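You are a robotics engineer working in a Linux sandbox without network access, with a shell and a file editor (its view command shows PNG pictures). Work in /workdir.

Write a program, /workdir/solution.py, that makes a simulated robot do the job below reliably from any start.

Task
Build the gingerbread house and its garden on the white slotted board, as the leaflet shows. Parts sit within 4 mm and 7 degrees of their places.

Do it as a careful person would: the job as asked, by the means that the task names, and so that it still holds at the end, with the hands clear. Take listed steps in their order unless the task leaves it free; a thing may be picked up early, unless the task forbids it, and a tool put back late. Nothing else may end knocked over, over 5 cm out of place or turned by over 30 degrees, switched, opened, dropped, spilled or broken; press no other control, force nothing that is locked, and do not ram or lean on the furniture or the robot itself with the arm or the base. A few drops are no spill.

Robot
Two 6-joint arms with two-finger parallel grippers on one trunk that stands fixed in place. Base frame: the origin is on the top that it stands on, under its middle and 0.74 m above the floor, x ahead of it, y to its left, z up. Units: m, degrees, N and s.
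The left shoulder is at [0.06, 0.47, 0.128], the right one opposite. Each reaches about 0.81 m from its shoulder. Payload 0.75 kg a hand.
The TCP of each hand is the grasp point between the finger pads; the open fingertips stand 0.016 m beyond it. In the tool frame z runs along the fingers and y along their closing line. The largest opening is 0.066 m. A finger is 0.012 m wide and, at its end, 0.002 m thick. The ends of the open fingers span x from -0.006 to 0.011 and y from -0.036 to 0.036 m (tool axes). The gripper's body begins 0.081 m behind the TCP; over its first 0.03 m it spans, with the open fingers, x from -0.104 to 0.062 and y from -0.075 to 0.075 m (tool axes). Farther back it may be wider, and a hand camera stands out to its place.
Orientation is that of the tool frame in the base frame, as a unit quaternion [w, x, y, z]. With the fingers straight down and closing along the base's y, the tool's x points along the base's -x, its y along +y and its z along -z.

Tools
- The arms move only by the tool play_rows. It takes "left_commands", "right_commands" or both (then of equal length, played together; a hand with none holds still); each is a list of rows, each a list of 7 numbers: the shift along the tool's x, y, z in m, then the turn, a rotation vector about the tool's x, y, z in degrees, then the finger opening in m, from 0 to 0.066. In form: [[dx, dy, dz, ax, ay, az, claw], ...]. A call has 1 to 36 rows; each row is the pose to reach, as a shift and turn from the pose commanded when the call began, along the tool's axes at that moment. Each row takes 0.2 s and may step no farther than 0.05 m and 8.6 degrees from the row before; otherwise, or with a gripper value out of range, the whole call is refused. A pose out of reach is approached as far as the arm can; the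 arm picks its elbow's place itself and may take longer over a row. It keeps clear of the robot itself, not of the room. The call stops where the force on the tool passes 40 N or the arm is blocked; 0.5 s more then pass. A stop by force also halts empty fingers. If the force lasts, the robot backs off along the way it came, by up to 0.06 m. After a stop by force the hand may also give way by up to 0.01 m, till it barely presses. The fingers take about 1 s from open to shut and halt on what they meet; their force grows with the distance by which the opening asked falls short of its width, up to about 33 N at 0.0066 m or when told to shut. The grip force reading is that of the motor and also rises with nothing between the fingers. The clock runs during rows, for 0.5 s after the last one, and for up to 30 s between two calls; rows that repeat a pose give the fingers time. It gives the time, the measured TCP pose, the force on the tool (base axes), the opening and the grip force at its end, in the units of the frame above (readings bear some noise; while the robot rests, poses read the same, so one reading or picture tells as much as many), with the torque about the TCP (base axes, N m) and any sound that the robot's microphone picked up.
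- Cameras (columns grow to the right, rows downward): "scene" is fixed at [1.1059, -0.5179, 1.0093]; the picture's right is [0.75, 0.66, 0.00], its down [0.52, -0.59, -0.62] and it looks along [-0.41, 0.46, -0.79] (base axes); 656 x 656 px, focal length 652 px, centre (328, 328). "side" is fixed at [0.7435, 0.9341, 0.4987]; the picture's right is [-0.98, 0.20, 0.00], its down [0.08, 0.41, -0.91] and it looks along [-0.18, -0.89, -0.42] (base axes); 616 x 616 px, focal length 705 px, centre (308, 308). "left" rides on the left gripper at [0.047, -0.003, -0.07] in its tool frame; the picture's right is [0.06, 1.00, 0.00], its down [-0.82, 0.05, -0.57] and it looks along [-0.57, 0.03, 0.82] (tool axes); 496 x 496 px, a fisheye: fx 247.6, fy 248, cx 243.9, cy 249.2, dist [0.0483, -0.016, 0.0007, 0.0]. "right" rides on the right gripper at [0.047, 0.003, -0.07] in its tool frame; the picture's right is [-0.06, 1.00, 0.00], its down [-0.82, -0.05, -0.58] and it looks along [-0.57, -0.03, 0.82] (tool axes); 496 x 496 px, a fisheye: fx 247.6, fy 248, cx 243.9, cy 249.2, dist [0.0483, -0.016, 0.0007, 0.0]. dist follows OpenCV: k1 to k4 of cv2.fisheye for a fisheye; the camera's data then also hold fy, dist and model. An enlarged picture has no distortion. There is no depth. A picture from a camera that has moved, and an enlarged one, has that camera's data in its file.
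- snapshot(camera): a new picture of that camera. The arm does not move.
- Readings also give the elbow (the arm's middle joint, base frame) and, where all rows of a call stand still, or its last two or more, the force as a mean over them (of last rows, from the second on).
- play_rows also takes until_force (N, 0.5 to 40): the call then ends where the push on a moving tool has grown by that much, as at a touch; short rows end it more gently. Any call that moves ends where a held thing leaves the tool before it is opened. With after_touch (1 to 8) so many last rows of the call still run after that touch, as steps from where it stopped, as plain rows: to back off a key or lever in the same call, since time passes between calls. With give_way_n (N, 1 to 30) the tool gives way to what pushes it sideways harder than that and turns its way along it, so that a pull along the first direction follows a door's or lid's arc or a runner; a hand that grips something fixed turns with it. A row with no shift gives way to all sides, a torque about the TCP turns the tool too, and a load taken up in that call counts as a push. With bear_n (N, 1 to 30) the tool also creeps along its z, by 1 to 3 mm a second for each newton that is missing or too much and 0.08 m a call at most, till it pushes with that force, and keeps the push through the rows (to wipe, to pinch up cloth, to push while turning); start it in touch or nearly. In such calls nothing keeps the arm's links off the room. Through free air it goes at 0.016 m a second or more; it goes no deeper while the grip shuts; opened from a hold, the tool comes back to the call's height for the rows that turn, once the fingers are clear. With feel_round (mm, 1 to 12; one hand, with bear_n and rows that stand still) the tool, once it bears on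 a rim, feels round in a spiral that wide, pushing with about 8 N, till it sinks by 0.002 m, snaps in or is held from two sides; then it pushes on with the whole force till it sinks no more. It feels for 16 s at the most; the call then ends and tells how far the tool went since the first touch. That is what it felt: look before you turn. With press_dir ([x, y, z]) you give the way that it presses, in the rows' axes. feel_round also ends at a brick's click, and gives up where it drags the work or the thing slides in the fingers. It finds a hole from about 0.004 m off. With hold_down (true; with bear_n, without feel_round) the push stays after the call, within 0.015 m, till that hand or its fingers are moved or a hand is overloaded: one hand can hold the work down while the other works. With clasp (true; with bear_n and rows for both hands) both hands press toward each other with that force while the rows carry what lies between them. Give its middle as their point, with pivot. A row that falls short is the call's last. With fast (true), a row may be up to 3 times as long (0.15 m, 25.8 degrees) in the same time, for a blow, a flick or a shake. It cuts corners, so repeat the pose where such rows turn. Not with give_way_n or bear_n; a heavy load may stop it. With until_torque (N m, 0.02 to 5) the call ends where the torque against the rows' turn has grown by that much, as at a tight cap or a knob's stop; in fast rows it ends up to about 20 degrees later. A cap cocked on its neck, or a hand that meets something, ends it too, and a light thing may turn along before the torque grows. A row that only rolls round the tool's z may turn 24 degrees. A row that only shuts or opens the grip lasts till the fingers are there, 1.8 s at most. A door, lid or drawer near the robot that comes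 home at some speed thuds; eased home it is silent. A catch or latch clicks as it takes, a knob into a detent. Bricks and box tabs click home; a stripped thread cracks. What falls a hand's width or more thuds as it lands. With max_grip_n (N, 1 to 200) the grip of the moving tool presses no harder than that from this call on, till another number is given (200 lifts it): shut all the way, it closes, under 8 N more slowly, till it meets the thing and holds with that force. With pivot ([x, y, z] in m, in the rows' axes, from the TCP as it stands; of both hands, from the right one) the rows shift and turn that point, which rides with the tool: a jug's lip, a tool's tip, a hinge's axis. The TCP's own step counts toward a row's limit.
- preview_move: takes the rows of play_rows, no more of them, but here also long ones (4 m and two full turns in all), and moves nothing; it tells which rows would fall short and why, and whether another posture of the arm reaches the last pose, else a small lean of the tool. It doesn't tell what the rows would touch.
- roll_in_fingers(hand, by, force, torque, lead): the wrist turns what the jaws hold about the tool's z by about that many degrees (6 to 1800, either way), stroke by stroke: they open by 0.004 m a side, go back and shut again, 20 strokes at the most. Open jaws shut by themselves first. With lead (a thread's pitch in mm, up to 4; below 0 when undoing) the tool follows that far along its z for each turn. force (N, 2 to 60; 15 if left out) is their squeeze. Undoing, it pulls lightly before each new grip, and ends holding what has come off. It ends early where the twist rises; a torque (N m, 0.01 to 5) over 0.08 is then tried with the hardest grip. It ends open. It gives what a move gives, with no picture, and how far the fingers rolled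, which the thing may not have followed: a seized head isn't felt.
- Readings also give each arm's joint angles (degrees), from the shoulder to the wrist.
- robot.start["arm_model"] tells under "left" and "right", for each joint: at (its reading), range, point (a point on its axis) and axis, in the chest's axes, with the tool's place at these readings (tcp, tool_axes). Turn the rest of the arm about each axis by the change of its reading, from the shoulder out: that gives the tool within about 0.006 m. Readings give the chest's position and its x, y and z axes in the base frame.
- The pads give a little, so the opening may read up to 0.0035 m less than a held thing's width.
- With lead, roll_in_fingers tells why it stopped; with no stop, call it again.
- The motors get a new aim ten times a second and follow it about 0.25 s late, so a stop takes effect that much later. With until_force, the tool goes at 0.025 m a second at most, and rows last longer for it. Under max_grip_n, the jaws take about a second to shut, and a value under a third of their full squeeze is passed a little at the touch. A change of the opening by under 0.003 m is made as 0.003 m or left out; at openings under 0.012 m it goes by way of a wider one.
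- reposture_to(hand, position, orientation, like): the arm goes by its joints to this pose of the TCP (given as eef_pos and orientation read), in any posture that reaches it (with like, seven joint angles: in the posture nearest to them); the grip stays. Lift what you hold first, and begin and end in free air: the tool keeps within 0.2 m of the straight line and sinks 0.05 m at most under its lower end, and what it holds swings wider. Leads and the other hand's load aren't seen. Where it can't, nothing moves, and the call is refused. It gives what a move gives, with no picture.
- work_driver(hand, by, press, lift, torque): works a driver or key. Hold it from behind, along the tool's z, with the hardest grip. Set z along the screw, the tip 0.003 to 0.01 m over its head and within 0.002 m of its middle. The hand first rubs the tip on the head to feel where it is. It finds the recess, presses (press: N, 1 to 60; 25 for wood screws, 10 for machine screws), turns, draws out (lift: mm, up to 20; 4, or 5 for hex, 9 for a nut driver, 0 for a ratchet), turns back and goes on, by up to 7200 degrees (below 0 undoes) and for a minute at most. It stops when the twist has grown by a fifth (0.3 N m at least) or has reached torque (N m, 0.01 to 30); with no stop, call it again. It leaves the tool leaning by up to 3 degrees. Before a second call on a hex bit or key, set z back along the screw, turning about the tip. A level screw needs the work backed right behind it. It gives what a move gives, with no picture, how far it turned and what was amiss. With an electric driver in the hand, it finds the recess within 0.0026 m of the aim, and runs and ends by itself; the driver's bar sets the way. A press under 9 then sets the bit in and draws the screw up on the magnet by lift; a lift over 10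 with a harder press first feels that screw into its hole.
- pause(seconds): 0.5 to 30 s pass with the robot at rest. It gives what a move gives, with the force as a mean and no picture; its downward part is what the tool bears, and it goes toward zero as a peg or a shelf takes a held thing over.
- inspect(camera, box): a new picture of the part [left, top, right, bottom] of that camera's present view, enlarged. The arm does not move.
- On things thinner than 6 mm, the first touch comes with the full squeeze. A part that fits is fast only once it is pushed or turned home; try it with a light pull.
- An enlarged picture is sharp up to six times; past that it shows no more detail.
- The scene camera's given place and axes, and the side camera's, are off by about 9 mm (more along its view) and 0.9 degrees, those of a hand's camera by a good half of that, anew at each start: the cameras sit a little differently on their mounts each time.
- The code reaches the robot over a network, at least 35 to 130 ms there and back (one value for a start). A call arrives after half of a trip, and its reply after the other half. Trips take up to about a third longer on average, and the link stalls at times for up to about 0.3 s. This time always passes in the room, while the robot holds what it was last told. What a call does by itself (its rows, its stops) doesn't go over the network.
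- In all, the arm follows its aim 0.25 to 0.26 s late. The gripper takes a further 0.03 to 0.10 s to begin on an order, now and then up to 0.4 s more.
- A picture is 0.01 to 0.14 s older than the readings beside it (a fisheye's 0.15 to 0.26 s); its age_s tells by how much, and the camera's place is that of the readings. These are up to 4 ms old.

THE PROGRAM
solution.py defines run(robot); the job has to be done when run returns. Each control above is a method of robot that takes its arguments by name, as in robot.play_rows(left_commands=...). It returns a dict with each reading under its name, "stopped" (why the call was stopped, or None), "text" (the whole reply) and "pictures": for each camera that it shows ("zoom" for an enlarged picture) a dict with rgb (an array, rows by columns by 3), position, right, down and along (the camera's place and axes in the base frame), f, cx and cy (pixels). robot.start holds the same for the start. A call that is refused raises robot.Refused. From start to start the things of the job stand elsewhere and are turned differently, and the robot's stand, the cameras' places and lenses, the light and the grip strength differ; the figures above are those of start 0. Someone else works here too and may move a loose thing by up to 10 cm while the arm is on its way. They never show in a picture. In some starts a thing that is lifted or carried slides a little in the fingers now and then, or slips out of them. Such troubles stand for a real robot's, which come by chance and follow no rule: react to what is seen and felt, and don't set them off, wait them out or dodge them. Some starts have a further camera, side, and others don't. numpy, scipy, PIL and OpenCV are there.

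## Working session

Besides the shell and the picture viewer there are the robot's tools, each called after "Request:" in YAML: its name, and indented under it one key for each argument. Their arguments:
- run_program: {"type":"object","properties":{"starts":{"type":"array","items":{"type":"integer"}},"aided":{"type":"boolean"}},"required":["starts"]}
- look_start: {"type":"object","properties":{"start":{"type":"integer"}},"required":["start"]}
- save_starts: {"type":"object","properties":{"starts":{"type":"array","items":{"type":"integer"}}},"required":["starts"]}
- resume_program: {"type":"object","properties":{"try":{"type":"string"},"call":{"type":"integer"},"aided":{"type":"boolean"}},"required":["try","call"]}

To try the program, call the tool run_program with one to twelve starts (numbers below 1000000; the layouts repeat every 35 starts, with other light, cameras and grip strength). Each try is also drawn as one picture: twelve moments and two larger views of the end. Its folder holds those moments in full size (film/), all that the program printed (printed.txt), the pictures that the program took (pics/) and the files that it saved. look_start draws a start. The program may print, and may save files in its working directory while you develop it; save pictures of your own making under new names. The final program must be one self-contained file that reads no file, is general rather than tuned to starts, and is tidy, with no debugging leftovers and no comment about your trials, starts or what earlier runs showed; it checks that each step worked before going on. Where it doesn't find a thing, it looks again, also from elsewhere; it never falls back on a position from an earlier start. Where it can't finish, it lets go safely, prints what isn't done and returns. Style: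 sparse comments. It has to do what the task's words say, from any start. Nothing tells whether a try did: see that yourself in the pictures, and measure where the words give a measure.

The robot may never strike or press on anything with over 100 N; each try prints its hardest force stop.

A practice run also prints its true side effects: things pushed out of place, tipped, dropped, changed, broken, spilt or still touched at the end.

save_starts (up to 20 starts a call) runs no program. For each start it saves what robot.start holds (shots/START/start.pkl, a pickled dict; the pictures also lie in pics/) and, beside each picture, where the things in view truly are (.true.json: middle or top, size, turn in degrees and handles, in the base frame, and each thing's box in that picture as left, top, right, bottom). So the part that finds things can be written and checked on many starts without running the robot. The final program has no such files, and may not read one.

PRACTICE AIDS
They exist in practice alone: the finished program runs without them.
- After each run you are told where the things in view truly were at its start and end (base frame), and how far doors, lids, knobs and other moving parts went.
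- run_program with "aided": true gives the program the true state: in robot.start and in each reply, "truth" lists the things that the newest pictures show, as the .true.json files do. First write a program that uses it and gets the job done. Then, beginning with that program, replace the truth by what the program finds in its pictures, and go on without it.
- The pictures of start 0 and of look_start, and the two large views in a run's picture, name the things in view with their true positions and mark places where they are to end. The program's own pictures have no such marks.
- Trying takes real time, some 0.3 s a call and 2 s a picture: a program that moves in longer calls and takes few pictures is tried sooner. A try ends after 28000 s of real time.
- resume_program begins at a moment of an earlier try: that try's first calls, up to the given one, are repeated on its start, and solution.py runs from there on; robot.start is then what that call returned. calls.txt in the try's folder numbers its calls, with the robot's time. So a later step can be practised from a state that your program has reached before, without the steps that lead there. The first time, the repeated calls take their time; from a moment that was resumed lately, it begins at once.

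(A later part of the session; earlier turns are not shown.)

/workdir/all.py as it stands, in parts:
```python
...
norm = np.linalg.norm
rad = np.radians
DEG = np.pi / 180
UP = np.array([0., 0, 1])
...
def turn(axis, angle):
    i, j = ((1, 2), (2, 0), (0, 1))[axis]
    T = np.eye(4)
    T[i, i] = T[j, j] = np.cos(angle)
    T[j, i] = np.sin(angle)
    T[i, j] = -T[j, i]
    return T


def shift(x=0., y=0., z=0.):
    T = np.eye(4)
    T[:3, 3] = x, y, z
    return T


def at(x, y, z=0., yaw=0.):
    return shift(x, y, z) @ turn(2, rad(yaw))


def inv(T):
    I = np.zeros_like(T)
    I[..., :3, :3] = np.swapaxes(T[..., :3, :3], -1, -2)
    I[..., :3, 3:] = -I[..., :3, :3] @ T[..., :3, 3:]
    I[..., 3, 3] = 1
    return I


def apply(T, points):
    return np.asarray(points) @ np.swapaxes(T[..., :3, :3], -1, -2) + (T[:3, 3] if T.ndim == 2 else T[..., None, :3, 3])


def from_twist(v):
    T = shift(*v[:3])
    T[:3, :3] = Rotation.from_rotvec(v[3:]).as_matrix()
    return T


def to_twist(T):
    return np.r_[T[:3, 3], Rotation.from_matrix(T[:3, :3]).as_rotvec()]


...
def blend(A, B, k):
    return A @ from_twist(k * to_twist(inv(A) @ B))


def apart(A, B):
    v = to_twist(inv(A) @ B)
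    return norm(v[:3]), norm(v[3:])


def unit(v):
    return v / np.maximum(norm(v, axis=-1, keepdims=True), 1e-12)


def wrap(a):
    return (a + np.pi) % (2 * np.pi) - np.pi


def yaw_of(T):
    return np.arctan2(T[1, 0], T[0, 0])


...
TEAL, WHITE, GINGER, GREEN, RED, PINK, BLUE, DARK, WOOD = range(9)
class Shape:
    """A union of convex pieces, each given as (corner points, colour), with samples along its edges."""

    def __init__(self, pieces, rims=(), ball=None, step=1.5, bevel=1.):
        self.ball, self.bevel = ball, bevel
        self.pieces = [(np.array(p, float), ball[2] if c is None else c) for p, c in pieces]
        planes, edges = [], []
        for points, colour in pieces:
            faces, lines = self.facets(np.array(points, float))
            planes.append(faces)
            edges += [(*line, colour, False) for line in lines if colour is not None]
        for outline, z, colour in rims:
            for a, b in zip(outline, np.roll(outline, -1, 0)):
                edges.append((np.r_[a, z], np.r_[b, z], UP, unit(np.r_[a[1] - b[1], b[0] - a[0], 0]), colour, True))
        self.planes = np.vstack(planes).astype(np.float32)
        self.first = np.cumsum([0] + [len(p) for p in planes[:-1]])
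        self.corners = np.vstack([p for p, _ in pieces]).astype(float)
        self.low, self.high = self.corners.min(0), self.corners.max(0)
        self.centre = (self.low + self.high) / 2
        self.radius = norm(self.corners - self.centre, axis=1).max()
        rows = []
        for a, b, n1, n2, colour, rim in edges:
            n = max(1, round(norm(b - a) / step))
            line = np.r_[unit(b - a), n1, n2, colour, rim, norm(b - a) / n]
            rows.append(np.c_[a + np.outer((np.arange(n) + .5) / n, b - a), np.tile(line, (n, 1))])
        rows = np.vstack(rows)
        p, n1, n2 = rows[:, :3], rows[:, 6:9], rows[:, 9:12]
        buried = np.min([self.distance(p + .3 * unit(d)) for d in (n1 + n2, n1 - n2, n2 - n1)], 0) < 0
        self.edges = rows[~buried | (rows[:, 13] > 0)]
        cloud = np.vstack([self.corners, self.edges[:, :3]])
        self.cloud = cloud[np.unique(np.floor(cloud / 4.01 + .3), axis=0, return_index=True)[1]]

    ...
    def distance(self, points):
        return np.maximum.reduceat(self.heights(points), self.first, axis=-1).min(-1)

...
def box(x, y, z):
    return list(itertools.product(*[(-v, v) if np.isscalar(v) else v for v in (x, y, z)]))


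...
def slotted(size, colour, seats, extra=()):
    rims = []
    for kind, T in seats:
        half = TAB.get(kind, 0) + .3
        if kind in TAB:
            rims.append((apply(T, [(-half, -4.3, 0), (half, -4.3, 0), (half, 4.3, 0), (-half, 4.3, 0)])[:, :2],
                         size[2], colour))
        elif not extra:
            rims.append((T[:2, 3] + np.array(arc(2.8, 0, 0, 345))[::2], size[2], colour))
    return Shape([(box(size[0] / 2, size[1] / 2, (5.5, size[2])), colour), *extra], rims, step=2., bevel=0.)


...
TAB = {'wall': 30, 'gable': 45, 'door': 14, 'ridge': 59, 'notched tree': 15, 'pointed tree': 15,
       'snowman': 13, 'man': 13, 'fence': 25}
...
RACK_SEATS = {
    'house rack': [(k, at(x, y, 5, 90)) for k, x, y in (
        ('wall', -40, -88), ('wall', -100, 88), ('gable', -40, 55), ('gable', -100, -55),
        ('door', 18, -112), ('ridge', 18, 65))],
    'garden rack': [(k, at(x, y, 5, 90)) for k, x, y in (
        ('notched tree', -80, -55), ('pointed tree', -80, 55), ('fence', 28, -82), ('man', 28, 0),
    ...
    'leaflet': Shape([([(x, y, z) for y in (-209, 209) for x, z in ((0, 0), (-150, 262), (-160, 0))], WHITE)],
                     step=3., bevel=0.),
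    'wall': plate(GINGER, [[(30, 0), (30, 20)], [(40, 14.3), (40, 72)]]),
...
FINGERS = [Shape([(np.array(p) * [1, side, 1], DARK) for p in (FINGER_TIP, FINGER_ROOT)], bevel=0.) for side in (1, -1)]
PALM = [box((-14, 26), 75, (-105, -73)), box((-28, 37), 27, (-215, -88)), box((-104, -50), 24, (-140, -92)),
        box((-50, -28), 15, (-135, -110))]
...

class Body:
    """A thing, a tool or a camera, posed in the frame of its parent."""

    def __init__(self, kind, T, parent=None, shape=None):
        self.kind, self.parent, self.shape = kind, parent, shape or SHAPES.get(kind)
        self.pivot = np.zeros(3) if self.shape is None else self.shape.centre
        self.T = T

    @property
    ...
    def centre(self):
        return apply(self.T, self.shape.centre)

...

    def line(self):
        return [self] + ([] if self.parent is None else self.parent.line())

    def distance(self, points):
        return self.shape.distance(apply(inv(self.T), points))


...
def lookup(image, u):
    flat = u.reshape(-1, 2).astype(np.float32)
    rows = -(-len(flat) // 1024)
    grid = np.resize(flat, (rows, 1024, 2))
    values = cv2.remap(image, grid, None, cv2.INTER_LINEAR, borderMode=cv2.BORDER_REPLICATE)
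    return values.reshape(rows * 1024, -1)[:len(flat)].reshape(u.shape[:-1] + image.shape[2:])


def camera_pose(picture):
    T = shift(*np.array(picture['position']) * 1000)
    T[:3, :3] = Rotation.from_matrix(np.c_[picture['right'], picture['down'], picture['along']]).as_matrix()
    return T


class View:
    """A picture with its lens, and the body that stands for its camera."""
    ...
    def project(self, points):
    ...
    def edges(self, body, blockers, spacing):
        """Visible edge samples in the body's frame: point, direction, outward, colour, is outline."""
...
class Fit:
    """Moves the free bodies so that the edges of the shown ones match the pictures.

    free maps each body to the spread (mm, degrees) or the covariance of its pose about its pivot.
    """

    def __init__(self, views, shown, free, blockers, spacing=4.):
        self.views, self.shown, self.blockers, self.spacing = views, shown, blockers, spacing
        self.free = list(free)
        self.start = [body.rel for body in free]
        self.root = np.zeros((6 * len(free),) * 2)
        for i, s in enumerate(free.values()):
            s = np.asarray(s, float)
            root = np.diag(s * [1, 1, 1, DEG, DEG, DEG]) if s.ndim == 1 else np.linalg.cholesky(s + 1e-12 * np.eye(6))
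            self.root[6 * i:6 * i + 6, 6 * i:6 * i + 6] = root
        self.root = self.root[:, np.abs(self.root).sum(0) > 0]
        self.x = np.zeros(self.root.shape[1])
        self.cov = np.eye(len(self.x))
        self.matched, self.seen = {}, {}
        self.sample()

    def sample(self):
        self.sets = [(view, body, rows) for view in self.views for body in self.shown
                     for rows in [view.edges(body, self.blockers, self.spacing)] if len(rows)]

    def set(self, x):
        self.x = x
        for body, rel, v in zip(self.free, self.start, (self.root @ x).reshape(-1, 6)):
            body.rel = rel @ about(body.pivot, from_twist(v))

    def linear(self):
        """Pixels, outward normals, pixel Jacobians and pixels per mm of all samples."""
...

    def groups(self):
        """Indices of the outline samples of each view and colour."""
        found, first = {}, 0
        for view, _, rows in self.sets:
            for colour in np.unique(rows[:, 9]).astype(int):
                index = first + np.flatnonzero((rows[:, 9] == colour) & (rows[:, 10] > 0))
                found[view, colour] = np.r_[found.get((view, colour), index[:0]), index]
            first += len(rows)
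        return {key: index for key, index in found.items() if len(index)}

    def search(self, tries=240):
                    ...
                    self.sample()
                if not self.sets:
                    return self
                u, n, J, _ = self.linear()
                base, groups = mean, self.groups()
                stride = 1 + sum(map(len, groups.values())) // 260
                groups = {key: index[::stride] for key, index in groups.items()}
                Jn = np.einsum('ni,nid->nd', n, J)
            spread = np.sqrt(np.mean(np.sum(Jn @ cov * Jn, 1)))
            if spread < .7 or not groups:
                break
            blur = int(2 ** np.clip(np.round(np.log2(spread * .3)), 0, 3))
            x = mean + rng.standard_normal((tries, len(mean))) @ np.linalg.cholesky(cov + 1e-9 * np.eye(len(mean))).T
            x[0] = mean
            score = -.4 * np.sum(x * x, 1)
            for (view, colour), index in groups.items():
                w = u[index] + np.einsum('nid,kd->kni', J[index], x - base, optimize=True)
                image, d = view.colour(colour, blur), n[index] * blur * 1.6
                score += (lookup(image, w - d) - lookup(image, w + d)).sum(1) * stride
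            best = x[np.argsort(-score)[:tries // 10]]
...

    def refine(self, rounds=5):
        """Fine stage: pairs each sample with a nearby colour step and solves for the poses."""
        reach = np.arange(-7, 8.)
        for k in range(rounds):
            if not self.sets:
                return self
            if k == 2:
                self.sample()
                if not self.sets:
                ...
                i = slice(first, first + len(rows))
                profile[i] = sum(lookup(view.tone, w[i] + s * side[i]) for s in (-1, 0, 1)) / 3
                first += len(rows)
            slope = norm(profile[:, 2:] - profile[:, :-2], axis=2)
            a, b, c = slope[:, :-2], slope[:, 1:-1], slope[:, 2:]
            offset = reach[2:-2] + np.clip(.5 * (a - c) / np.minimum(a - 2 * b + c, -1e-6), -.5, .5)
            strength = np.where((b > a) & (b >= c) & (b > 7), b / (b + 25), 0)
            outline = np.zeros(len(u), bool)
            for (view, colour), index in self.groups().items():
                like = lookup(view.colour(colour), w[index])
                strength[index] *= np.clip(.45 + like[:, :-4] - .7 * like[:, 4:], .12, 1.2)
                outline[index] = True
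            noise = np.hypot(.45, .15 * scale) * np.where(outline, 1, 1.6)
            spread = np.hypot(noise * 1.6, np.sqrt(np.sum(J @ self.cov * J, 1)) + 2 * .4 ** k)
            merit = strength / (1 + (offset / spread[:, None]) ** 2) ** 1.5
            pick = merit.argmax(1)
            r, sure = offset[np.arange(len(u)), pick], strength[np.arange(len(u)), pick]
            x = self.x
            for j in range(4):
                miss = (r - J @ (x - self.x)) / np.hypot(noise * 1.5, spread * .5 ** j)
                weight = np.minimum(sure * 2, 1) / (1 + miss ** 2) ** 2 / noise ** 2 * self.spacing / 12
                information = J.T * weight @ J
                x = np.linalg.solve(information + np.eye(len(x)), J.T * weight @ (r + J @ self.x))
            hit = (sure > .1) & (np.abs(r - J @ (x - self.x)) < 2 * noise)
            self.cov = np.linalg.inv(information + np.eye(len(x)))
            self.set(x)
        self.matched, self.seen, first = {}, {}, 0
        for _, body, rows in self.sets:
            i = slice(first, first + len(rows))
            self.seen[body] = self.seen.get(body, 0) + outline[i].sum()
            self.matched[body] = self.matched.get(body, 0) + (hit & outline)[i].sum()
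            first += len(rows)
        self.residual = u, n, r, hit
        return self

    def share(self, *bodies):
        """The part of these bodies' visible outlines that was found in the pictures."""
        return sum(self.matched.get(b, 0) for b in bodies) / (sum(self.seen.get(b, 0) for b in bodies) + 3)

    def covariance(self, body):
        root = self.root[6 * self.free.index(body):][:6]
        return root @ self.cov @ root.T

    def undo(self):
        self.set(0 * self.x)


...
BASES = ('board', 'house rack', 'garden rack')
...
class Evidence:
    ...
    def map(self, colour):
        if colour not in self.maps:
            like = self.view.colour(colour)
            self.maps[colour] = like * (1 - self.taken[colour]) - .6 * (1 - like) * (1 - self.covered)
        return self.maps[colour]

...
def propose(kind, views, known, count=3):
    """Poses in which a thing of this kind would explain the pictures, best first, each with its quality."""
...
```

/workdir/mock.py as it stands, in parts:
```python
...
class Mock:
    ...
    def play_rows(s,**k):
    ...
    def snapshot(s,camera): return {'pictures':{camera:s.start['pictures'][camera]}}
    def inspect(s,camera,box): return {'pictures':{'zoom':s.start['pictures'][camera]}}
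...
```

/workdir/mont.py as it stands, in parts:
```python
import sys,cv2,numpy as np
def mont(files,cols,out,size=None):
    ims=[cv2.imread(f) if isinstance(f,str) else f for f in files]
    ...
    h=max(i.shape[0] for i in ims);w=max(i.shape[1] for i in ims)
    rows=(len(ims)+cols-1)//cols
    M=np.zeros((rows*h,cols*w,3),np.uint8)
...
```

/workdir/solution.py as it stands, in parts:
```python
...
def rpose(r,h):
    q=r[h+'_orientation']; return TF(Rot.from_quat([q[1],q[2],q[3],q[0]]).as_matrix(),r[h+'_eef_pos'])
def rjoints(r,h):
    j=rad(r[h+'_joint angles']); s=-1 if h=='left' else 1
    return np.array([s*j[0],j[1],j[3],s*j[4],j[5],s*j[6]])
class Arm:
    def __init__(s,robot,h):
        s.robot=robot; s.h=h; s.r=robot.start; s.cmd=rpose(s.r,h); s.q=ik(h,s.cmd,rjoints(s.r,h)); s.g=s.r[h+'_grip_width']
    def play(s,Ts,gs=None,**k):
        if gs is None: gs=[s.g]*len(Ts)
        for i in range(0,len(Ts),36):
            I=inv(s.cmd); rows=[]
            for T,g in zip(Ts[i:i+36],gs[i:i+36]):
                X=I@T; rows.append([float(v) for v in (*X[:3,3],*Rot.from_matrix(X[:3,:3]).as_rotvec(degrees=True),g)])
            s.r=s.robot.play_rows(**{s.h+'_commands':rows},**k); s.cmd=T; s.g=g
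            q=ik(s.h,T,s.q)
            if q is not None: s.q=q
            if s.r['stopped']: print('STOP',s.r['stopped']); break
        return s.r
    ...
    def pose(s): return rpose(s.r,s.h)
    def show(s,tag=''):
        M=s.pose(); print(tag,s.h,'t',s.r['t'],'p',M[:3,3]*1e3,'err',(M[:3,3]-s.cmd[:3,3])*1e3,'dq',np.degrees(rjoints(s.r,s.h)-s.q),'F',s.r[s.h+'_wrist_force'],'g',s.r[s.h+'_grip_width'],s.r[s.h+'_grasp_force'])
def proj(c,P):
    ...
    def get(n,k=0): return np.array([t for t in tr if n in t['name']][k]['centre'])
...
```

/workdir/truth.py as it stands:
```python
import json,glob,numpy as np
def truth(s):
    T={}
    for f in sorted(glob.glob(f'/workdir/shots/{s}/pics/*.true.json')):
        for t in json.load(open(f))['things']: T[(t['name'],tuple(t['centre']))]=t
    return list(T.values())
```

```bash
cd /workdir && python3 - <<'E'
s=open('src/a_geom.py').read()
s=s.replace("""    T = np.eye(4)
    T[i, i] = T[j, j] = np.cos(angle)
    T[j, i] = np.sin(angle)
    T[i, j] = -T[j, i]
    return T
""","""    T = np.zeros(np.shape(angle) + (4, 4))
    T[..., axis, axis] = T[..., 3, 3] = 1
    T[..., i, i] = T[..., j, j] = np.cos(angle)
    T[..., j, i] = np.sin(angle)
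    T[..., i, j] = -T[..., j, i]
    return T
""")
s=s.replace("""    def __init__(self, pieces, rims=(), ball=None, step=1.5, bevel=1.):""","""    def __init__(self, pieces, rims=(), ball=None, step=1.5, bevel=1., grain=4.):""")
s=s.replace("""        cloud = np.vstack([self.corners, self.edges[:, :3]])
        self.cloud = cloud[np.unique(np.floor(cloud / 4.01 + .3), axis=0, return_index=True)[1]]""","""        cloud = np.vstack([self.corners, self.edges[self.edges[:, 13] == 0, :3]])
        self.cloud = cloud[np.unique(np.floor(cloud / grain + .31), axis=0, return_index=True)[1]]""")
s=s.replace("rims, step=2., bevel=0.)","rims, step=2., bevel=0., grain=8.)")
s=s.replace("step=3., bevel=0.),","step=3., bevel=0., grain=12.),")
a=s.index("PALM = ["); b=s.index("class Body")
s=s[:a]+"""PALM = [Shape([(box(*size), DARK)], step=8., grain=8.) for size in (
    ((46, 66), 8, (-88, -66)), ((-14, 26), 75, (-105, -73)), ((-28, 37), 27, (-215, -88)),
    ((-104, -50), 24, (-140, -92)), ((-50, -28), 15, (-135, -110)))]
LINKS = [Shape([(box(*size), DARK)], step=15., grain=15.) for size in (((-80, 25), 40, (0, 330)), (28, 35, (-20, 310)))]
PAD = np.array([3.7, 0, 12])


"""+s[b:]
s=s.replace("""        self.pivot = np.zeros(3) if self.shape is None else self.shape.centre
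        self.T = T
""","""        self.pivot = np.zeros(3) if self.shape is None else self.shape.centre
        self.T, self.cov = T, np.zeros((6, 6))
""")
s=s.replace("""    def line(self):""","""    def doubt(self, *sigma):
        self.cov = self.cov + spread(*sigma)

    def line(self):""")
s=s.replace("""def yaw_of(T):""","""def spread(*sigma):
    \"\"\"The covariance of a pose from its six deviations in mm and degrees.\"\"\"
    return np.diag(np.square(np.multiply(sigma, [1, 1, 1, DEG, DEG, DEG])))


def yaw_of(T):""")
open('src/a_geom.py','w').write(s)
s=open('src/b_vision.py').read()
s=s.replace("""    free maps each body to the spread (mm, degrees) or the covariance of its pose about its pivot.""","""    free maps each body to the covariance of its pose about its pivot.""")
s=s.replace("""        for i, s in enumerate(free.values()):
            s = np.asarray(s, float)
            root = np.diag(s * [1, 1, 1, DEG, DEG, DEG]) if s.ndim == 1 else np.linalg.cholesky(s + 1e-12 * np.eye(6))
            self.root[6 * i:6 * i + 6, 6 * i:6 * i + 6] = root
        self.root = self.root[:, np.abs(self.root).sum(0) > 0]
""","""        for i, cov in enumerate(free.values()):
            values, axes = np.linalg.eigh(cov)
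            self.root[6 * i:6 * i + 6, 6 * i:6 * i + 6] = axes * np.sqrt(np.maximum(values, 0))
        self.root = self.root[:, norm(self.root, axis=0) > 1e-5]
""")
s=s.replace("spread = np.sqrt(np.mean(np.sum(Jn @ cov * Jn, 1)))\n            if spread < .7","width = np.sqrt(np.mean(np.sum(Jn @ cov * Jn, 1)))\n            if width < .7").replace("np.log2(spread * .3)","np.log2(width * .3)")
s=s.replace("            spread = np.hypot(noise * 1.6,","            width = np.hypot(noise * 1.6,").replace("offset / spread[:, None]","offset / width[:, None]").replace("noise * 1.5, spread * .5","noise * 1.5, width * .5")
s=s.replace("        self.residual = u, n, r, hit\n","        self.residual = u, n, r, hit  #D\n")
open('src/b_vision.py','w').write(s)
E
cat > src/d_arm.py <<'E'


# ---------------------------------------------------------------- arms

UPPER, FORE, HAND, CRANK = 305.85, 300.06, 199.72, rad(11.22)
LOWEST, HIGHEST = rad([-100, -80, 31, -150, 14, -170]), rad([100, 66, 150, 150, 120, 170])
DOWN = np.diag([-1., 1, -1, 1])


class Interrupted(Exception):
    """Something went otherwise than planned; the step has to be looked at and planned again."""


def chain(q, upper=UPPER, fore=FORE):
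    """The upper arm, forearm, wrist and tool as seen from the shoulder."""
    q = np.moveaxis(q, -1, 0)
    shoulder = turn(2, q[0]) @ turn(1, q[1] + CRANK)
    elbow = shoulder @ shift(z=upper) @ turn(1, q[2] - CRANK)
    wrist = elbow @ shift(z=fore) @ turn(2, q[3]) @ turn(1, q[4])
    return shoulder, elbow, wrist, wrist @ turn(2, q[5]) @ shift(z=HAND)


def solve(T, upper=UPPER, fore=FORE):
    x, y, z = np.moveaxis(T[..., :3, 3] - HAND * T[..., :3, 2], -1, 0)
    waist = np.arctan2(y, x)
    bend = np.arccos(np.clip((x * x + y * y + z * z - upper ** 2 - fore ** 2) / (2 * upper * fore), -1, 1))
    pitch = np.arctan2(np.hypot(x, y), z) - np.arctan2(fore * np.sin(bend), upper + fore * np.cos(bend))
    M = inv(turn(2, waist) @ turn(1, pitch + bend)) @ T
    return np.stack([waist, pitch - CRANK, bend + CRANK, np.arctan2(M[..., 1, 2], M[..., 0, 2]),
                     np.arccos(np.clip(M[..., 2, 2], -1, 1)), np.arctan2(M[..., 2, 1], -M[..., 2, 0])], -1)


def strain(q):
    """The cost of a posture: it grows near the joints' limits and is infinite beyond them."""
    room = np.minimum(q - LOWEST, HIGHEST - q)
    cost = np.sum(np.clip(1 - room / rad([20, 20, 30, 70, 25, 15]), 0, 1) ** 2, -1) * 3
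    return np.where(room.min(-1) < 0, np.inf, cost)


def weight_torques(q):
    shoulder, elbow, wrist, tool = chain(q)
    axes = [UP, shoulder[:3, 1], elbow[:3, 1], elbow[:3, 2], wrist[:3, 1], wrist[:3, 2]]
    points = [T[:3, 3] for T in (shoulder, shoulder, elbow, wrist, wrist, wrist)]
    masses = ((.6, elbow[:3, 3], 2), (.4, wrist[:3, 3], 3), (.7, apply(tool, (-10, 0, -110)), 6))
    return np.array([sum(m * axes[j] @ np.cross(UP, p - points[j]) for m, p, n in masses if j < n) for j in range(6)]) / 1000


class Arm:
    """One arm. It learns where its tool truly is, and how far its soft joints trail their commands."""

    def __init__(self, robot, name):
        self.robot, self.name, self.side = robot, name, 1 if name == 'left' else -1
        self.base = shift(60, 470 * self.side, 128)
        # Errors of the joints' zeros, the base's place and tilt, the two long links and the tool's pose.
        self.error = np.zeros(19)
        self.error_cov = np.diag(np.r_[rad([1.2, 1.2, 1.2, 3, 3, 3]), 9, 9, 5, rad([.2, .2]), 2.5, 2.5,
                                       5, 5, 5, rad([.3, .3, .3])] ** 2)
        # For each joint: sag per torque, friction, and what these two leave unexplained here.
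        self.lag = rad([[0, 1.85, 1.35, 8, 6, 0], [.23, .58, .39, .13, .07, .34], [0] * 6]).T
        self.lag_cov = np.array([np.diag(s ** 2) for s in rad(
            [[0, .1, .15, 2, 2, 0], [.04, .06, .07, .04, .04, .06], [.1] * 6]).T])
        self.way, self.held, self.q = np.zeros(6), None, None
        self.tool = Body('tool', np.eye(4))
        self.fingers = [Body('finger', np.eye(4), self.tool, shape) for shape in FINGERS]
        self.palm = [Body('palm', np.eye(4), self.tool, shape) for shape in PALM]
        self.links = [Body('link', np.eye(4), None, shape) for shape in LINKS]
        for body in self.palm + self.links + self.fingers:
            body.margin = 1.5 if body in self.fingers else 6.
        self.read(robot.start)
        self.opening = min(self.width, 66.)
        self.camera = Body('camera', camera_pose(robot.start['pictures'][name]), self.tool)
        self.camera.doubt(2.7, 2.7, 2.7, .3, .3, .3)
        self.resume()

    def poses(self, q, e=None):
        e = self.error if e is None else e
        base = self.base @ from_twist(np.r_[e[6:11], 0])
        upper, fore, _, tool = chain(q + e[:6], UPPER + e[11], FORE + e[12])
        return base @ upper, base @ fore, base @ tool @ from_twist(e[13:])

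    def joints(self, T):
        """The joint readings at which the tool truly is at T."""
        e = self.error
        base = self.base @ from_twist(np.r_[e[6:11], 0])
        return solve(inv(base) @ T @ inv(from_twist(e[13:])), UPPER + e[11], FORE + e[12]) - e[:6]

    def locate(self, q):
        if self.q is not None:
            moved = min(norm((q - self.q) * [500, 500, 400, 200, 200, 100]) / 200, 1)
            self.error_cov[13:, 13:] += moved * spread(.4, .4, .4, .1, .1, .1)
        self.q = q
        self.links[0].T, self.links[1].T, self.tool.T = self.poses(q)

    def read(self, reply):
        self.reply = reply
        w, *xyz = reply[self.name + '_orientation']
        T = shift(*np.array(reply[self.name + '_eef_pos']) * 1000)
        T[:3, :3] = Rotation.from_quat([*xyz, w]).as_matrix()
        self.locate(solve(inv(self.base) @ T))
        self.width = reply[self.name + '_grip_width'] * 1000
        for finger, side in zip(self.fingers, (1, -1)):
            finger.rel = shift(y=side * self.width / 2)

    def jacobian(self):
        steps = np.sqrt(np.diag(self.error_cov)) * .1
        I = inv(self.poses(self.q)[2])
        return np.array([to_twist(I @ self.poses(self.q, self.error + d)[2]) for d in np.diag(steps)]).T / steps

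    def uncertainty(self):
        J = self.jacobian()
        return J @ self.error_cov @ J.T + spread(.2, .2, .2, .06, .06, .06)

    def learn(self, cov):
        """Takes in the tool's pose as a fit has left it."""
        prior = self.uncertainty()
        gain = self.error_cov @ self.jacobian().T @ np.linalg.inv(prior)
        seen = self.tool.T
        for _ in range(2):
            self.error += gain @ to_twist(inv(self.poses(self.q)[2]) @ seen)
        self.error_cov -= gain @ (prior - cov) @ gain.T
        self.locate(self.q)

    def terms(self, q, way):
        return np.c_[weight_torques(q), -way, np.ones(6)]

    def resume(self):
        """Guesses the commanded pose from the readings."""
        self.command = self.base @ chain(self.q - np.sum(self.lag * self.terms(self.q, self.way), 1))[3]
        self.aim, self.in_step = self.q, False

    def resync(self):
        x, y, z, w = Rotation.from_matrix(self.command[:3, :3]).as_quat()
        try:
            self.read(self.robot.reposture_to(hand=self.name, position=(self.command[:3, 3] / 1000).tolist(),
                                              orientation=[float(v) for v in (w, x, y, z)],
                                              like=list(self.reply[self.name + '_joint angles'])))
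            self.in_step = True
        except self.robot.Refused as refusal:
            log('resync refused', refusal)  #D
            pass

    def send(self, commands, openings, **options):
        rows, last = [], self.command
        for T, opening in zip(commands, openings):
            far, turned = apart(last, T)
            n = int(max(far / 48, turned / rad(8.4))) + 1
            rows += [(blend(last, T, (i + 1) / n), opening) for i in range(n)]
            last = T
        for first in range(0, len(rows), 36):
            part, I = rows[first:first + 36], inv(self.command)
            numbers = [np.r_[to_twist(I @ T) / [1000, 1000, 1000, DEG, DEG, DEG], np.clip(opening / 1000, 0, .066)].tolist()
                       for T, opening in part]
            self.read(self.robot.play_rows(**{self.name + '_commands': numbers}, **options))
            self.command, self.opening = part[-1]
            if self.reply['stopped']:
                log('STOPPED', self.reply['text'])  #D
                self.resume()
                raise Interrupted(self.reply['stopped'])

    def follow(self, path, opening=None, free=True):
        """Plays postures, one a row, leading each joint by its sag and friction."""
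        last, commands = self.q if free else self.aim, []
        for q in path:
            moving = np.abs(q - last) > rad(.04)
            self.way = np.where(moving, np.sign(q - last), self.way)
            last = np.where(moving, q, last)
            terms = self.terms(q, self.way)
            commands.append(q - np.sum(self.lag * terms, 1))
        self.aim, start = path[-1], self.q
        openings = np.broadcast_to(self.opening if opening is None else opening, len(path))
        self.send(self.base @ chain(np.array(commands))[3], openings)
        if free and self.in_step:
            self.lag_cov[:, 2, 2] += rad(.05) ** 2 + rad(.15) ** 2 * np.minimum(np.abs(self.q - start) / rad(3), 1)
            lever = np.einsum('jab,jb->ja', self.lag_cov, terms)
            gain = lever / (np.sum(lever * terms, 1) + rad(.06) ** 2)[:, None]
            self.lag += gain * np.clip(self.q - path[-1], -rad(.5), rad(.5))[:, None]
            self.lag_cov -= gain[:, :, None] * lever[:, None]
        log('  follow', len(path), 'dq', np.degrees(self.q - path[-1]), 'way', self.way.astype(int), 'dp', self.tool.T[:3, 3] - self.poses(path[-1])[2][:3, 3], 'F', self.reply[self.name + '_wrist_force'], level=2)  #D

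    def timed(self, postures, pace):
        """Rows along these postures, easing in and out; pace is the longest step in mm."""
        postures = np.array(postures)
        fine = np.vstack([np.linspace(a, b, 12, endpoint=False) for a, b in zip(postures, postures[1:])] + [postures[-1:]])
        T = self.poses(fine)[2]
        steps = inv(T[:-1]) @ T[1:]
        turned = np.arccos(np.clip((np.trace(steps, axis1=1, axis2=2) - 2) / 2, -1, 1))
        along = np.r_[0, np.cumsum(np.maximum(norm(steps[:, :3, 3], axis=1), turned * 270))] / pace
        n = int(along[-1] + 2)
        speed = np.minimum(np.minimum(np.arange(1, n + 1), np.arange(n, 0, -1) - .4) / 2, 1)
        marks = np.r_[np.cumsum(speed) / speed.sum(), 1] * along[-1]
        return np.array([np.interp(marks, along, joint) for joint in fine.T]).T

    def straight(self, *poses):
        """Postures along straight lines from the tool through these poses."""
        path = [self.tool.T]
        for T in poses:
            start, n = path[-1], int(apart(path[-1], T)[0] / 12) + 1
            path += [blend(start, T, (i + 1) / n) for i in range(n)]
        q = self.joints(np.array(path))
        q[:, 5] = np.unwrap(np.r_[self.q[5], q[:, 5]])[1:]
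        if np.any((q < LOWEST - rad(5)) | (q > HIGHEST + rad(4.5))):
            raise Interrupted('out of reach')
        return q

    def move(self, *poses, pace=12., opening=None, free=True):
        self.aim = self.aim if not free else self.q
        self.follow(self.timed(self.straight(*poses), pace), opening, free)

    def settle(self, T, within=.8, tries=3):
        """Corrects the tool's place until its pads are within reach of T."""
        for _ in range(tries):
            if norm(apply(self.tool.T, PAD) - apply(T, PAD)) > within:
                self.follow(self.straight(T)[[-1, -1]])

    def grip(self, opening, **options):
        self.send([self.command], [opening], **options)

    def view(self):
        return View(self.robot.snapshot(camera=self.name)['pictures'][self.name], self.camera)

    def calibrate(self):
        """Finds the camera's true place on the hand from the fingertips in its pictures."""
        for opening in (66, 14):
            self.grip(opening)
            free = {self.camera: self.camera.cov, **{f: spread(0, .5, 0, 0, 0, 0) for f in self.fingers}}
            fit = Fit([self.view()], self.fingers, free, self.fingers).search().refine()
            log('calibrate', self.name, fit.share(*self.fingers), self.camera.rel[:3, 3], [f.rel[1, 3] for f in self.fingers])  #D
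            if fit.share(*self.fingers) > .3:
                self.camera.cov = fit.covariance(self.camera) + spread(.5, .5, .5, .05, .05, .05)
            else:
                fit.undo()
E
cat > src/e_plan.py <<'E'


# ---------------------------------------------------------------- keeping clear

def clearance(shape, poses, others, cap):
    """The least distance, up to cap, between a shape at each of these poses and the others or the table."""
    least = np.minimum(apply(poses, shape.corners)[..., 2].min(1), cap)
    for other in others:
        rel = inv(other.T) @ poses
        near = np.flatnonzero(other.shape.distance(apply(rel, shape.centre[None])[:, 0]) < shape.radius + cap)
        if len(near):
            reach = shape.distance(apply(inv(rel[near]), other.shape.centre[None])[:, 0])
            near = near[reach < other.shape.radius + cap]
        if len(near):
            least[near] = np.min([least[near], other.shape.distance(apply(rel[near], shape.cloud)).min(1),
                                  shape.distance(apply(inv(rel[near]), other.shape.cloud)).min(1)], 0)
    return least


def room(arm, q, others, opening, cap, load=None):
    """The clearance of the arm and its load at each posture, beyond what its coarser parts need anyway."""
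    upper, fore, tool = arm.poses(q)
    items = [(f, tool @ shift(y=s * opening / 2), 0) for f, s in zip(FINGERS, (1, -1))]
    items += [(shape, tool, 3) for shape in PALM] + [(LINKS[0], upper, 10), (LINKS[1], fore, 10)]
    items += [(load.shape, tool @ load.rel, 0)] if load else []
    return np.min([clearance(shape, poses, others, cap + need) - need for shape, poses, need in items], 0)


def raised(arm, q, height):
    """The posture with the tool that much higher, drawn towards the shoulder as far as need be."""
    T = arm.poses(q)[2]
    inward = unit((arm.base[:3, 3] - T[:3, 3]) * [1, 1, 0])
    options = arm.joints(np.array([shift(*(inward * d + UP * height)) @ T for d in (0, 25, 50, 80, 120)]))
    options[:, 5] = np.clip(q[5] + wrap(options[:, 5] - q[5]), LOWEST[5] + .01, HIGHEST[5] - .01)
    cost = np.minimum(strain(options), 99) + np.arange(5) * .7
    return options[cost.argmin()] if cost.min() < 99 else q - [0, height / 500, 0, 0, 0, 0]


def route(arm, goal, others, opening):
    """Postures that lead to the goal well clear of everything."""
    best = (-np.inf, None)
    ways = [[arm.q, goal]]
    for top in (0, 35, 70, 110, 160, 220):
        heights = [arm.poses(q)[2][2, 3] for q in (arm.q, goal)]
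        a, b = (raised(arm, q, max(heights) + top - z) for q, z in zip((arm.q, goal), heights))
        ways.append([arm.q, a, b, goal])
    ways.append([arm.q, a, np.r_[a[0], b[1:]], b, goal])
    ways.append([arm.q, a, np.r_[b[0], a[1:]], b, goal])
    for way in ways:
        q = np.vstack([arm.q, arm.timed(way, 14.)])
        free = room(arm, q, others, opening, 22, arm.held)
        gone = np.r_[0, np.cumsum(norm(np.diff(arm.poses(q)[2][:, :3, 3], axis=0), axis=1))]
        need = np.minimum(20, np.minimum(free[0] - 2 + .2 * gone, free[-1] - 2 + .2 * (gone[-1] - gone)))
        best = max(best, ((free - need).min(), way), key=lambda b: b[0])
        if best[0] >= 0:
            break
    log('  route', [i for i, w in enumerate(ways) if w is best[1]], best[0], level=2)  #D
    if best[0] < -12:
        raise Interrupted('no free way')
    return best[1]
E
cat > src/f_world.py <<'E'


# ---------------------------------------------------------------- the table and what is on it

class World:
    """Keeps track of all things, and moves the arms among them."""

    def __init__(self, robot):
        self.robot, self.things = robot, []
        self.arms = {name: Arm(robot, name) for name in ('right', 'left')}
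        self.scene = Body('camera', camera_pose(robot.start['pictures']['scene']))
        self.scene.doubt(6, 6, 9, .7, .7, .7)
        self.whole = View(robot.start['pictures']['scene'], self.scene)

    def named(self, *kinds):
        return [b for b in self.things if b.kind in kinds]

    def others(self, *bodies):
        return [b for b in self.things if b not in bodies]

    def blockers(self):
        return self.things + [b for arm in self.arms.values() for b in arm.fingers + arm.palm[1:] + arm.links]

    def overview(self):
        return View(self.robot.snapshot(camera='scene')['pictures']['scene'], self.scene)

    def zoom(self, point, size):
        side = self.whole.size.min()
        half = np.clip(size * self.whole.f[0] / norm(point - self.scene.T[:3, 3]), side / 6, side - 2) / 2
        u = np.clip(self.whole.project(point), half + 1, self.whole.size - half - 1)
        corners = [int(v) for v in (*(u - int(half)), *(u + int(half)))]
        return View(self.robot.inspect(camera='scene', box=corners)['pictures']['zoom'], self.scene)

    def observe(self, views, *subjects):
        """Fits the arms, the bases and the subjects to these pictures."""
        arms = [a for a in self.arms.values() if any(v.camera is a.camera for v in views) or a.held in subjects]
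        blockers = self.blockers()
        free = {a.tool: a.uncertainty() for a in arms}
        for body in self.named(*BASES):
            free[body] = body.cov + spread(.3, .3, 0, 0, 0, .06)
        if any(v.camera is self.scene for v in views):
            free[self.scene] = self.scene.cov + spread(.2, .2, .2, .005, .005, .005)
        free.update({body: body.cov + spread(.2, .2, .2, .2, .2, .2) for body in subjects})
        fixed = [b for b in self.things if not set(b.line()) & set(subjects) and b.kind != 'leaflet'
                 and not any(b is a.held for a in self.arms.values())]
        fit = Fit(views, fixed + list(subjects), free, blockers)
        fit.search([b for b in free if b not in subjects], fixed)
        for body in subjects:
            fit.search([body], [body])
        fit.refine()
        fit.sound = fit.share(*fixed) > .4
        log('  observe', [v.camera.kind if v.camera is not self.scene else 'scene' for v in views], 'share %.2f' % fit.share(*fixed), sum(fit.seen.values()),  #D
            *['| %s %.2f/%d %s' % (b.kind, fit.share(b), fit.seen.get(b, 0), tw(inv(r) @ b.rel)) for b, r in zip(fit.free, fit.start) if b in subjects or b.kind == 'tool' or apart(r, b.rel)[0] > 1])  #D
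        record(self, views, fit)  #D
        if not fit.sound:
            fit.undo()
            return fit
        for body, rel in zip(fit.free, fit.start):
            if body in subjects and fit.share(body) < .3:
                body.rel = rel
            else:
                body.cov = fit.covariance(body)
        for arm in arms:
            arm.learn(arm.tool.cov)
        return fit

    def travel(self, arm, goal, opening=None):
        """Brings the arm to a posture by a free way."""
        opening = arm.opening if opening is None else opening
        way = route(arm, goal, self.others(arm.held), arm.width if arm.held else max(opening, arm.width))
        arm.follow(arm.timed(way, 26. if arm.held else 34.), opening)
        if not arm.in_step and room(arm, arm.q[None], self.others(arm.held), arm.width, 20, arm.held)[0] > 12:
            arm.resync()

    def withdraw(self, arm):
        self.travel(arm, rad([35 * arm.side, -12, 100, 0, 85, 0]))

    def peer(self, arm, point, earlier=()):
        """A picture of this point from the hand, from another side than the earlier pictures."""
        tool = np.array([turn(2, a) @ turn(1, t) @ DOWN for a in rad(np.arange(0, 360, 20)) for t in rad([-15, 0, 15, 30])] * 2)
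        camera = tool @ arm.camera.rel
        eye = point - camera[:, :3, 2] * np.repeat([300, 380], len(tool) // 2)[:, None]
        tool[:, :3, 3] = eye - camera[:, :3, 3]
        q = arm.joints(tool)
        cost = strain(q) + .3 * norm(q - arm.q, axis=1) + 2 * (1 + camera[:, 2, 2])
        for view in earlier:
            cost += 4 * np.maximum(unit(eye - point) @ unit(view.camera.T[:3, 3] - point) - .5, 0)
        for i in np.argsort(cost)[:np.isfinite(cost).sum()]:
            if room(arm, q[i:i + 1], self.others(arm.held), 66, 40, arm.held)[0] > 35:
                self.travel(arm, q[i], None if arm.held else 66)
                view = arm.view()
                self.observe([view])
                view.camera = Body('camera', arm.camera.T)
                return [view]
        return []

    def nearest(self, point):
        return min(self.arms.values(), key=lambda arm: norm(arm.base[:2, 3] - point[:2]))

    def find_base(self, kind, views):
        best = (0, [])
        for T, _ in propose(kind, views, self.things, 3):
            for a in (0, np.pi)[:1 + (kind == 'board')]:
                base = Body(kind, T @ turn(2, a))
                group = [base] + [Body(k, base.T @ S, base) for k, S in RACK_SEATS.get(kind, ()) if k in TAB]
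                fit = Fit(views, group, {base: spread(6, 6, 8, 1, 1, 2)}, self.blockers() + group).search().refine()
                base.T = shift(*base.T[:2, 3]) @ turn(2, yaw_of(base.T))
                best = max(best, (fit.share(*group), group), key=lambda b: b[0])
        log('base', kind, best[0], best[1] and tw(best[1][0].T))  #D
        if best[0] > .45:
            best[1][0].doubt(8, 8, 0, 0, 0, 2)
            self.things += best[1]
        return best[0] > .45

    def survey(self):
        """Clears the view, and finds the board, the racks and the leaflet."""
        for arm in self.arms.values():
            arm.resync()
            arm.follow(arm.timed([arm.q, np.r_[rad(35 * arm.side), arm.q[1:]]], 34.))
            self.withdraw(arm)
            arm.calibrate()
        views = [self.overview()]
        for kind in ('garden rack', 'house rack', 'board'):
            if not self.find_base(kind, views):
                raise Interrupted('the %s is not to be seen' % kind)
        self.observe(views)
        views += [self.zoom(b.centre + 15 * UP, 2.5 * b.shape.radius) for b in self.named(*BASES)]
        self.scene.doubt(2, 2, 2, .1, .1, .1)
        for body in self.named(*BASES):
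            body.doubt(2, 2, 0, 0, 0, .5)
        self.observe(views)
        self.find_base('leaflet', views[:1])
        return views
E
python3 - <<'E'
s=open('/workdir/src/b_vision.py').read()
a=s.index("    def groups(self):"); b=s.index("    def refine(")
s=s[:a]+'''    def groups(self, shown):
        """Indices of the outline samples of each view and colour."""
        found, first = {}, 0
        for view, body, rows in self.sets:
            for colour in np.unique(rows[:, 9]).astype(int) if body in shown else ():
                index = first + np.flatnonzero((rows[:, 9] == colour) & (rows[:, 10] > 0))
                found[view, colour] = np.r_[found.get((view, colour), index[:0]), index]
            first += len(rows)
        return {key: index for key, index in found.items() if len(index)}

    def search(self, moved=None, shown=None, tries=240):
        """Coarse stage: a shrinking random search for the pose whose outlines enclose the right colours."""
        rng = np.random.default_rng(len(self.x))
        chosen = np.flatnonzero(np.abs(self.root[np.repeat([b in (moved or self.free) for b in self.free], 6)]).sum(0))
        block = np.ix_(chosen, chosen)
        mean, cov, one = self.x[chosen], self.cov[block], np.eye(len(chosen))
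        for stage in range(15):
            if stage % 4 == 0:
                if stage:
                    self.set(mean, chosen)
                    self.sample()
                base, groups = mean, self.groups(shown or self.shown)
                if not groups:
                    return self
                u, n, J, _ = self.linear()
                stride = 1 + sum(map(len, groups.values())) // 260
                groups, J = {key: index[::stride] for key, index in groups.items()}, J[..., chosen]
                Jn = np.einsum('ni,nid->nd', n, J)[np.concatenate(list(groups.values()))]
            width = np.sqrt(np.mean(np.sum(Jn @ cov * Jn, 1)))
            if width < (.7 if stage else 1.5):
                break
            blur = int(2 ** np.clip(np.round(np.log2(width * .3)), 0, 3))
            x = mean + rng.standard_normal((tries, len(mean))) @ np.linalg.cholesky(cov + 1e-9 * one).T
            x[0] = mean
            score = -.4 * np.sum(x * x, 1)
            for (view, colour), index in groups.items():
                w = u[index] + np.einsum('nid,kd->kni', J[index], x - base, optimize=True)
                image, d = view.colour(colour, blur), n[index] * blur * 1.6
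                score += (lookup(image, w - d) - lookup(image, w + d)).sum(1) * stride
            best = x[np.argsort(-score)[:tries // 10]]
            weights = np.linspace(1, .1, len(best))
            step = best - mean
            mean = np.average(best, 0, weights)
            cov = .25 * cov + .6 * np.cov(best.T, aweights=weights).reshape(cov.shape) + .1 * step.T @ step / len(best)
        if stage:
            self.set(mean, chosen)
            self.cov[block] = np.linalg.inv(np.linalg.inv(9 * cov + 1e-9 * one) + one)
            self.sample()
        return self

'''+s[b:]
s=s.replace("""    def set(self, x):
        self.x = x
        for body, rel, v in zip(self.free, self.start, (self.root @ x).reshape(-1, 6)):""","""    def set(self, x, chosen=slice(None)):
        self.x = self.x.copy()
        self.x[chosen] = x
        for body, rel, v in zip(self.free, self.start, (self.root @ self.x).reshape(-1, 6)):""")
s=s.replace("self.groups().items()","self.groups(self.shown).items()")
open('/workdir/src/b_vision.py','w').write(s)
E
cat > src/z_debug.txt <<'E'


import pickle, time as _time, traceback, sys
np.set_printoptions(precision=2, suppress=True, linewidth=250)
_LOG = {'f': None, 'n': 0, 't0': _time.time(), 'robot': None, 'save': True}


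def tw(T):
    v = to_twist(T)
    return np.r_[v[:3], np.degrees(v[3:])].round(1)


def log(*a, level=1):
    if _LOG['f'] is None:
        _LOG['f'] = open('log.txt', 'w', buffering=1)
    print('%4d' % (_time.time() - _LOG['t0']), '#' if level > 1 else '', *['%.2f' % x if isinstance(x, float) else x for x in a], file=_LOG['f'])


def draw(view, bodies, blockers=None, k=2, crop=None, col=(255, 0, 255), im=None, sp=3):
    if im is None:
        im = cv2.resize(view.rgb[..., ::-1].astype(np.uint8), None, fx=k, fy=k, interpolation=cv2.INTER_CUBIC)
    for b in bodies:
        r = view.edges(b, bodies if blockers is None else blockers, sp / k * 2)
        for u, o in zip(view.project(apply(b.T, r[:, :3])), r[:, 10]):
            cv2.circle(im, tuple(np.round(((u + .5) * k - .5) * 16).astype(int)), 14, col if o else (255, 255, 0), -1, cv2.LINE_AA, 4)
    if crop is not None:
        im = im[crop[1] * k:crop[3] * k, crop[0] * k:crop[2] * k]
    return im


def record(world, views, fit=None):
    """Saves the state of the world with these views."""
    if not _LOG['save']:
        return
    _LOG['n'] += 1
    log('  record', _LOG['n'], level=2)
    arms = {n: (a.tool.T, a.width, a.q, a.error.copy()) for n, a in world.arms.items()}
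    V = [dict(jpg=cv2.imencode('.png', v.rgb[..., ::-1].astype(np.uint8))[1], f=v.f, c=v.c, dist=v.dist, T=v.camera.T) for v in views]
    pickle.dump(dict(views=V, things=[(b.kind, b.T) for b in world.things], arms=arms), open('rec%03d.pkl' % _LOG['n'], 'wb'))
E
cat > build.py <<'E'
"""build.py [final | tail.py]: writes solution.py"""
import glob,sys,re
src=''.join(open(f).read() for f in sorted(glob.glob('/workdir/src/[a-y]_*.py')))
if sys.argv[1:]==['final']:
    src=''.join(l for l in src.splitlines(True) if not l.rstrip().endswith('#D'))
else:
    src+=open('/workdir/src/z_debug.txt').read()
    for f in sys.argv[1:]: src+='\n\n'+open(f).read()
compile(src,'solution.py','exec')
open('/workdir/solution.py','w').write(src)
print(len(src.splitlines()),'lines')
E
cat > dev.py <<'E'
import os
os.environ['OMP_NUM_THREADS']=os.environ['OPENBLAS_NUM_THREADS']='1'
import glob,json,pickle,time,sys
_src=''.join(open(f).read() for f in sorted(glob.glob('/workdir/src/[a-y]_*.py')))+open('/workdir/src/z_debug.txt').read()
open('/workdir/all.py','w').write(_src)
exec(compile(_src,'/workdir/all.py','exec'))
_LOG['f']=sys.stdout; _LOG['save']=False
from mont import mont
from truth import truth
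def load(f):
    p=json.load(open(f[:-4]+'.json')); p['rgb']=cv2.imread(f)[...,::-1].copy(); return p
def start(s): return pickle.load(open(f'/workdir/shots/{s}/start.pkl','rb'))
def true_world(s):
    T=truth(s); b=[t for t in T if 'board' in t['name']][0]
    board=Body('board',at(b['centre'][0]*1e3,b['centre'][1]*1e3,0,b['yaw'])); B=[board]
    for rack,(k1,k2) in (('house rack',('door','ridge')),('garden rack',('notched tree','pointed tree'))):
        P=[np.array([t for t in T if k in t['name']][0]['centre'][:2])*1e3 for k in (k1,k2)]
        Q=[dict(RACK_SEATS[rack])[k][:2,3] for k in (k1,k2)]
        yaw=np.arctan2(*(P[1]-P[0])[::-1])-np.arctan2(*(Q[1]-Q[0])[::-1]); R=turn(2,yaw)
        c=(P[0]+P[1])/2-R[:2,:2]@(Q[0]+Q[1])/2
        r=Body(rack,shift(*c)@R); B.append(r)
        B+=[Body(k,r.T@S,r) for k,S in RACK_SEATS[rack] if k in TAB]
    return B
def rpose(r,h):
    q=r[h+'_orientation']; T=shift(*np.array(r[h+'_eef_pos'])*1e3); T[:3,:3]=Rotation.from_quat([*q[1:],q[0]]).as_matrix(); return T
def rec(run,n):
    d=pickle.load(open(glob.glob(f'/workdir/runs/{run}*/rec%03d.pkl'%n)[0],'rb')); V=[]
    for v in d['views']:
        p=dict(rgb=cv2.imdecode(v['jpg'],1)[...,::-1],f=v['f'][0],fy=v['f'][1],cx=v['c'][0]+.5,cy=v['c'][1]+.5,dist=v['dist'],model='fisheye' if v['dist'] is not None else None)
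        V.append(View(p,Body('camera',v['T'])))
    B=[Body(k,T) for k,T in d['things']]; A=[]
    for T,w,*_ in d['arms'].values():
        A+=[Body('finger',T@shift(y=s*w/2),None,f) for s,f in zip((1,-1),FINGERS)]+[Body('palm',T,None,p) for p in PALM[1:]]
    return V,B,A,d
E
cat > show.py <<'E'
# show.py RUN size N[:view] ... : overlays of recorded fits
from dev import *
ims=[]; size=int(sys.argv[2])
for a in sys.argv[3:]:
    raw=a.endswith('r'); a=a.rstrip('r'); run=sys.argv[1]
    if '/' in a: run,a=a.split('/')
    V,B,A,d=rec(run,int(a.split(':')[0]))
    for v in (V if ':' not in a else [V[int(a.split(':')[1])]]):
        im=draw(v,[] if raw else B+[x for x in A if x.kind=='finger'],B+A,sp=5); cv2.putText(im,a,(8,40),0,1.3,(0,255,255),3); ims.append(im)
mont(ims,min(len(ims),1980//size),'v/a.png',size)
E
cat > x1.py <<'E'
def run(robot):
    try:
        w = World(robot); views = w.survey()
        for rack in w.named('house rack', 'garden rack'):
            arm = w.nearest(rack.centre); own = []
            for k in range(2):
                own += w.peer(arm, rack.centre, views[:1] + own)
            views += own
            if rack.kind == 'house rack':
                T0 = arm.tool.T; rng = np.random.default_rng(0)
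                for k in range(4):
                    T = shift(*rng.uniform(-15, 15, 3)) @ T0; log('target', k); arm.move(T); arm.settle(T, .4, 4)
            w.withdraw(arm)
        record(w, views)
    except Exception:
        log(traceback.format_exc()); print(traceback.format_exc())
E
python3 build.py x1.py
```

```text
1230 lines
```

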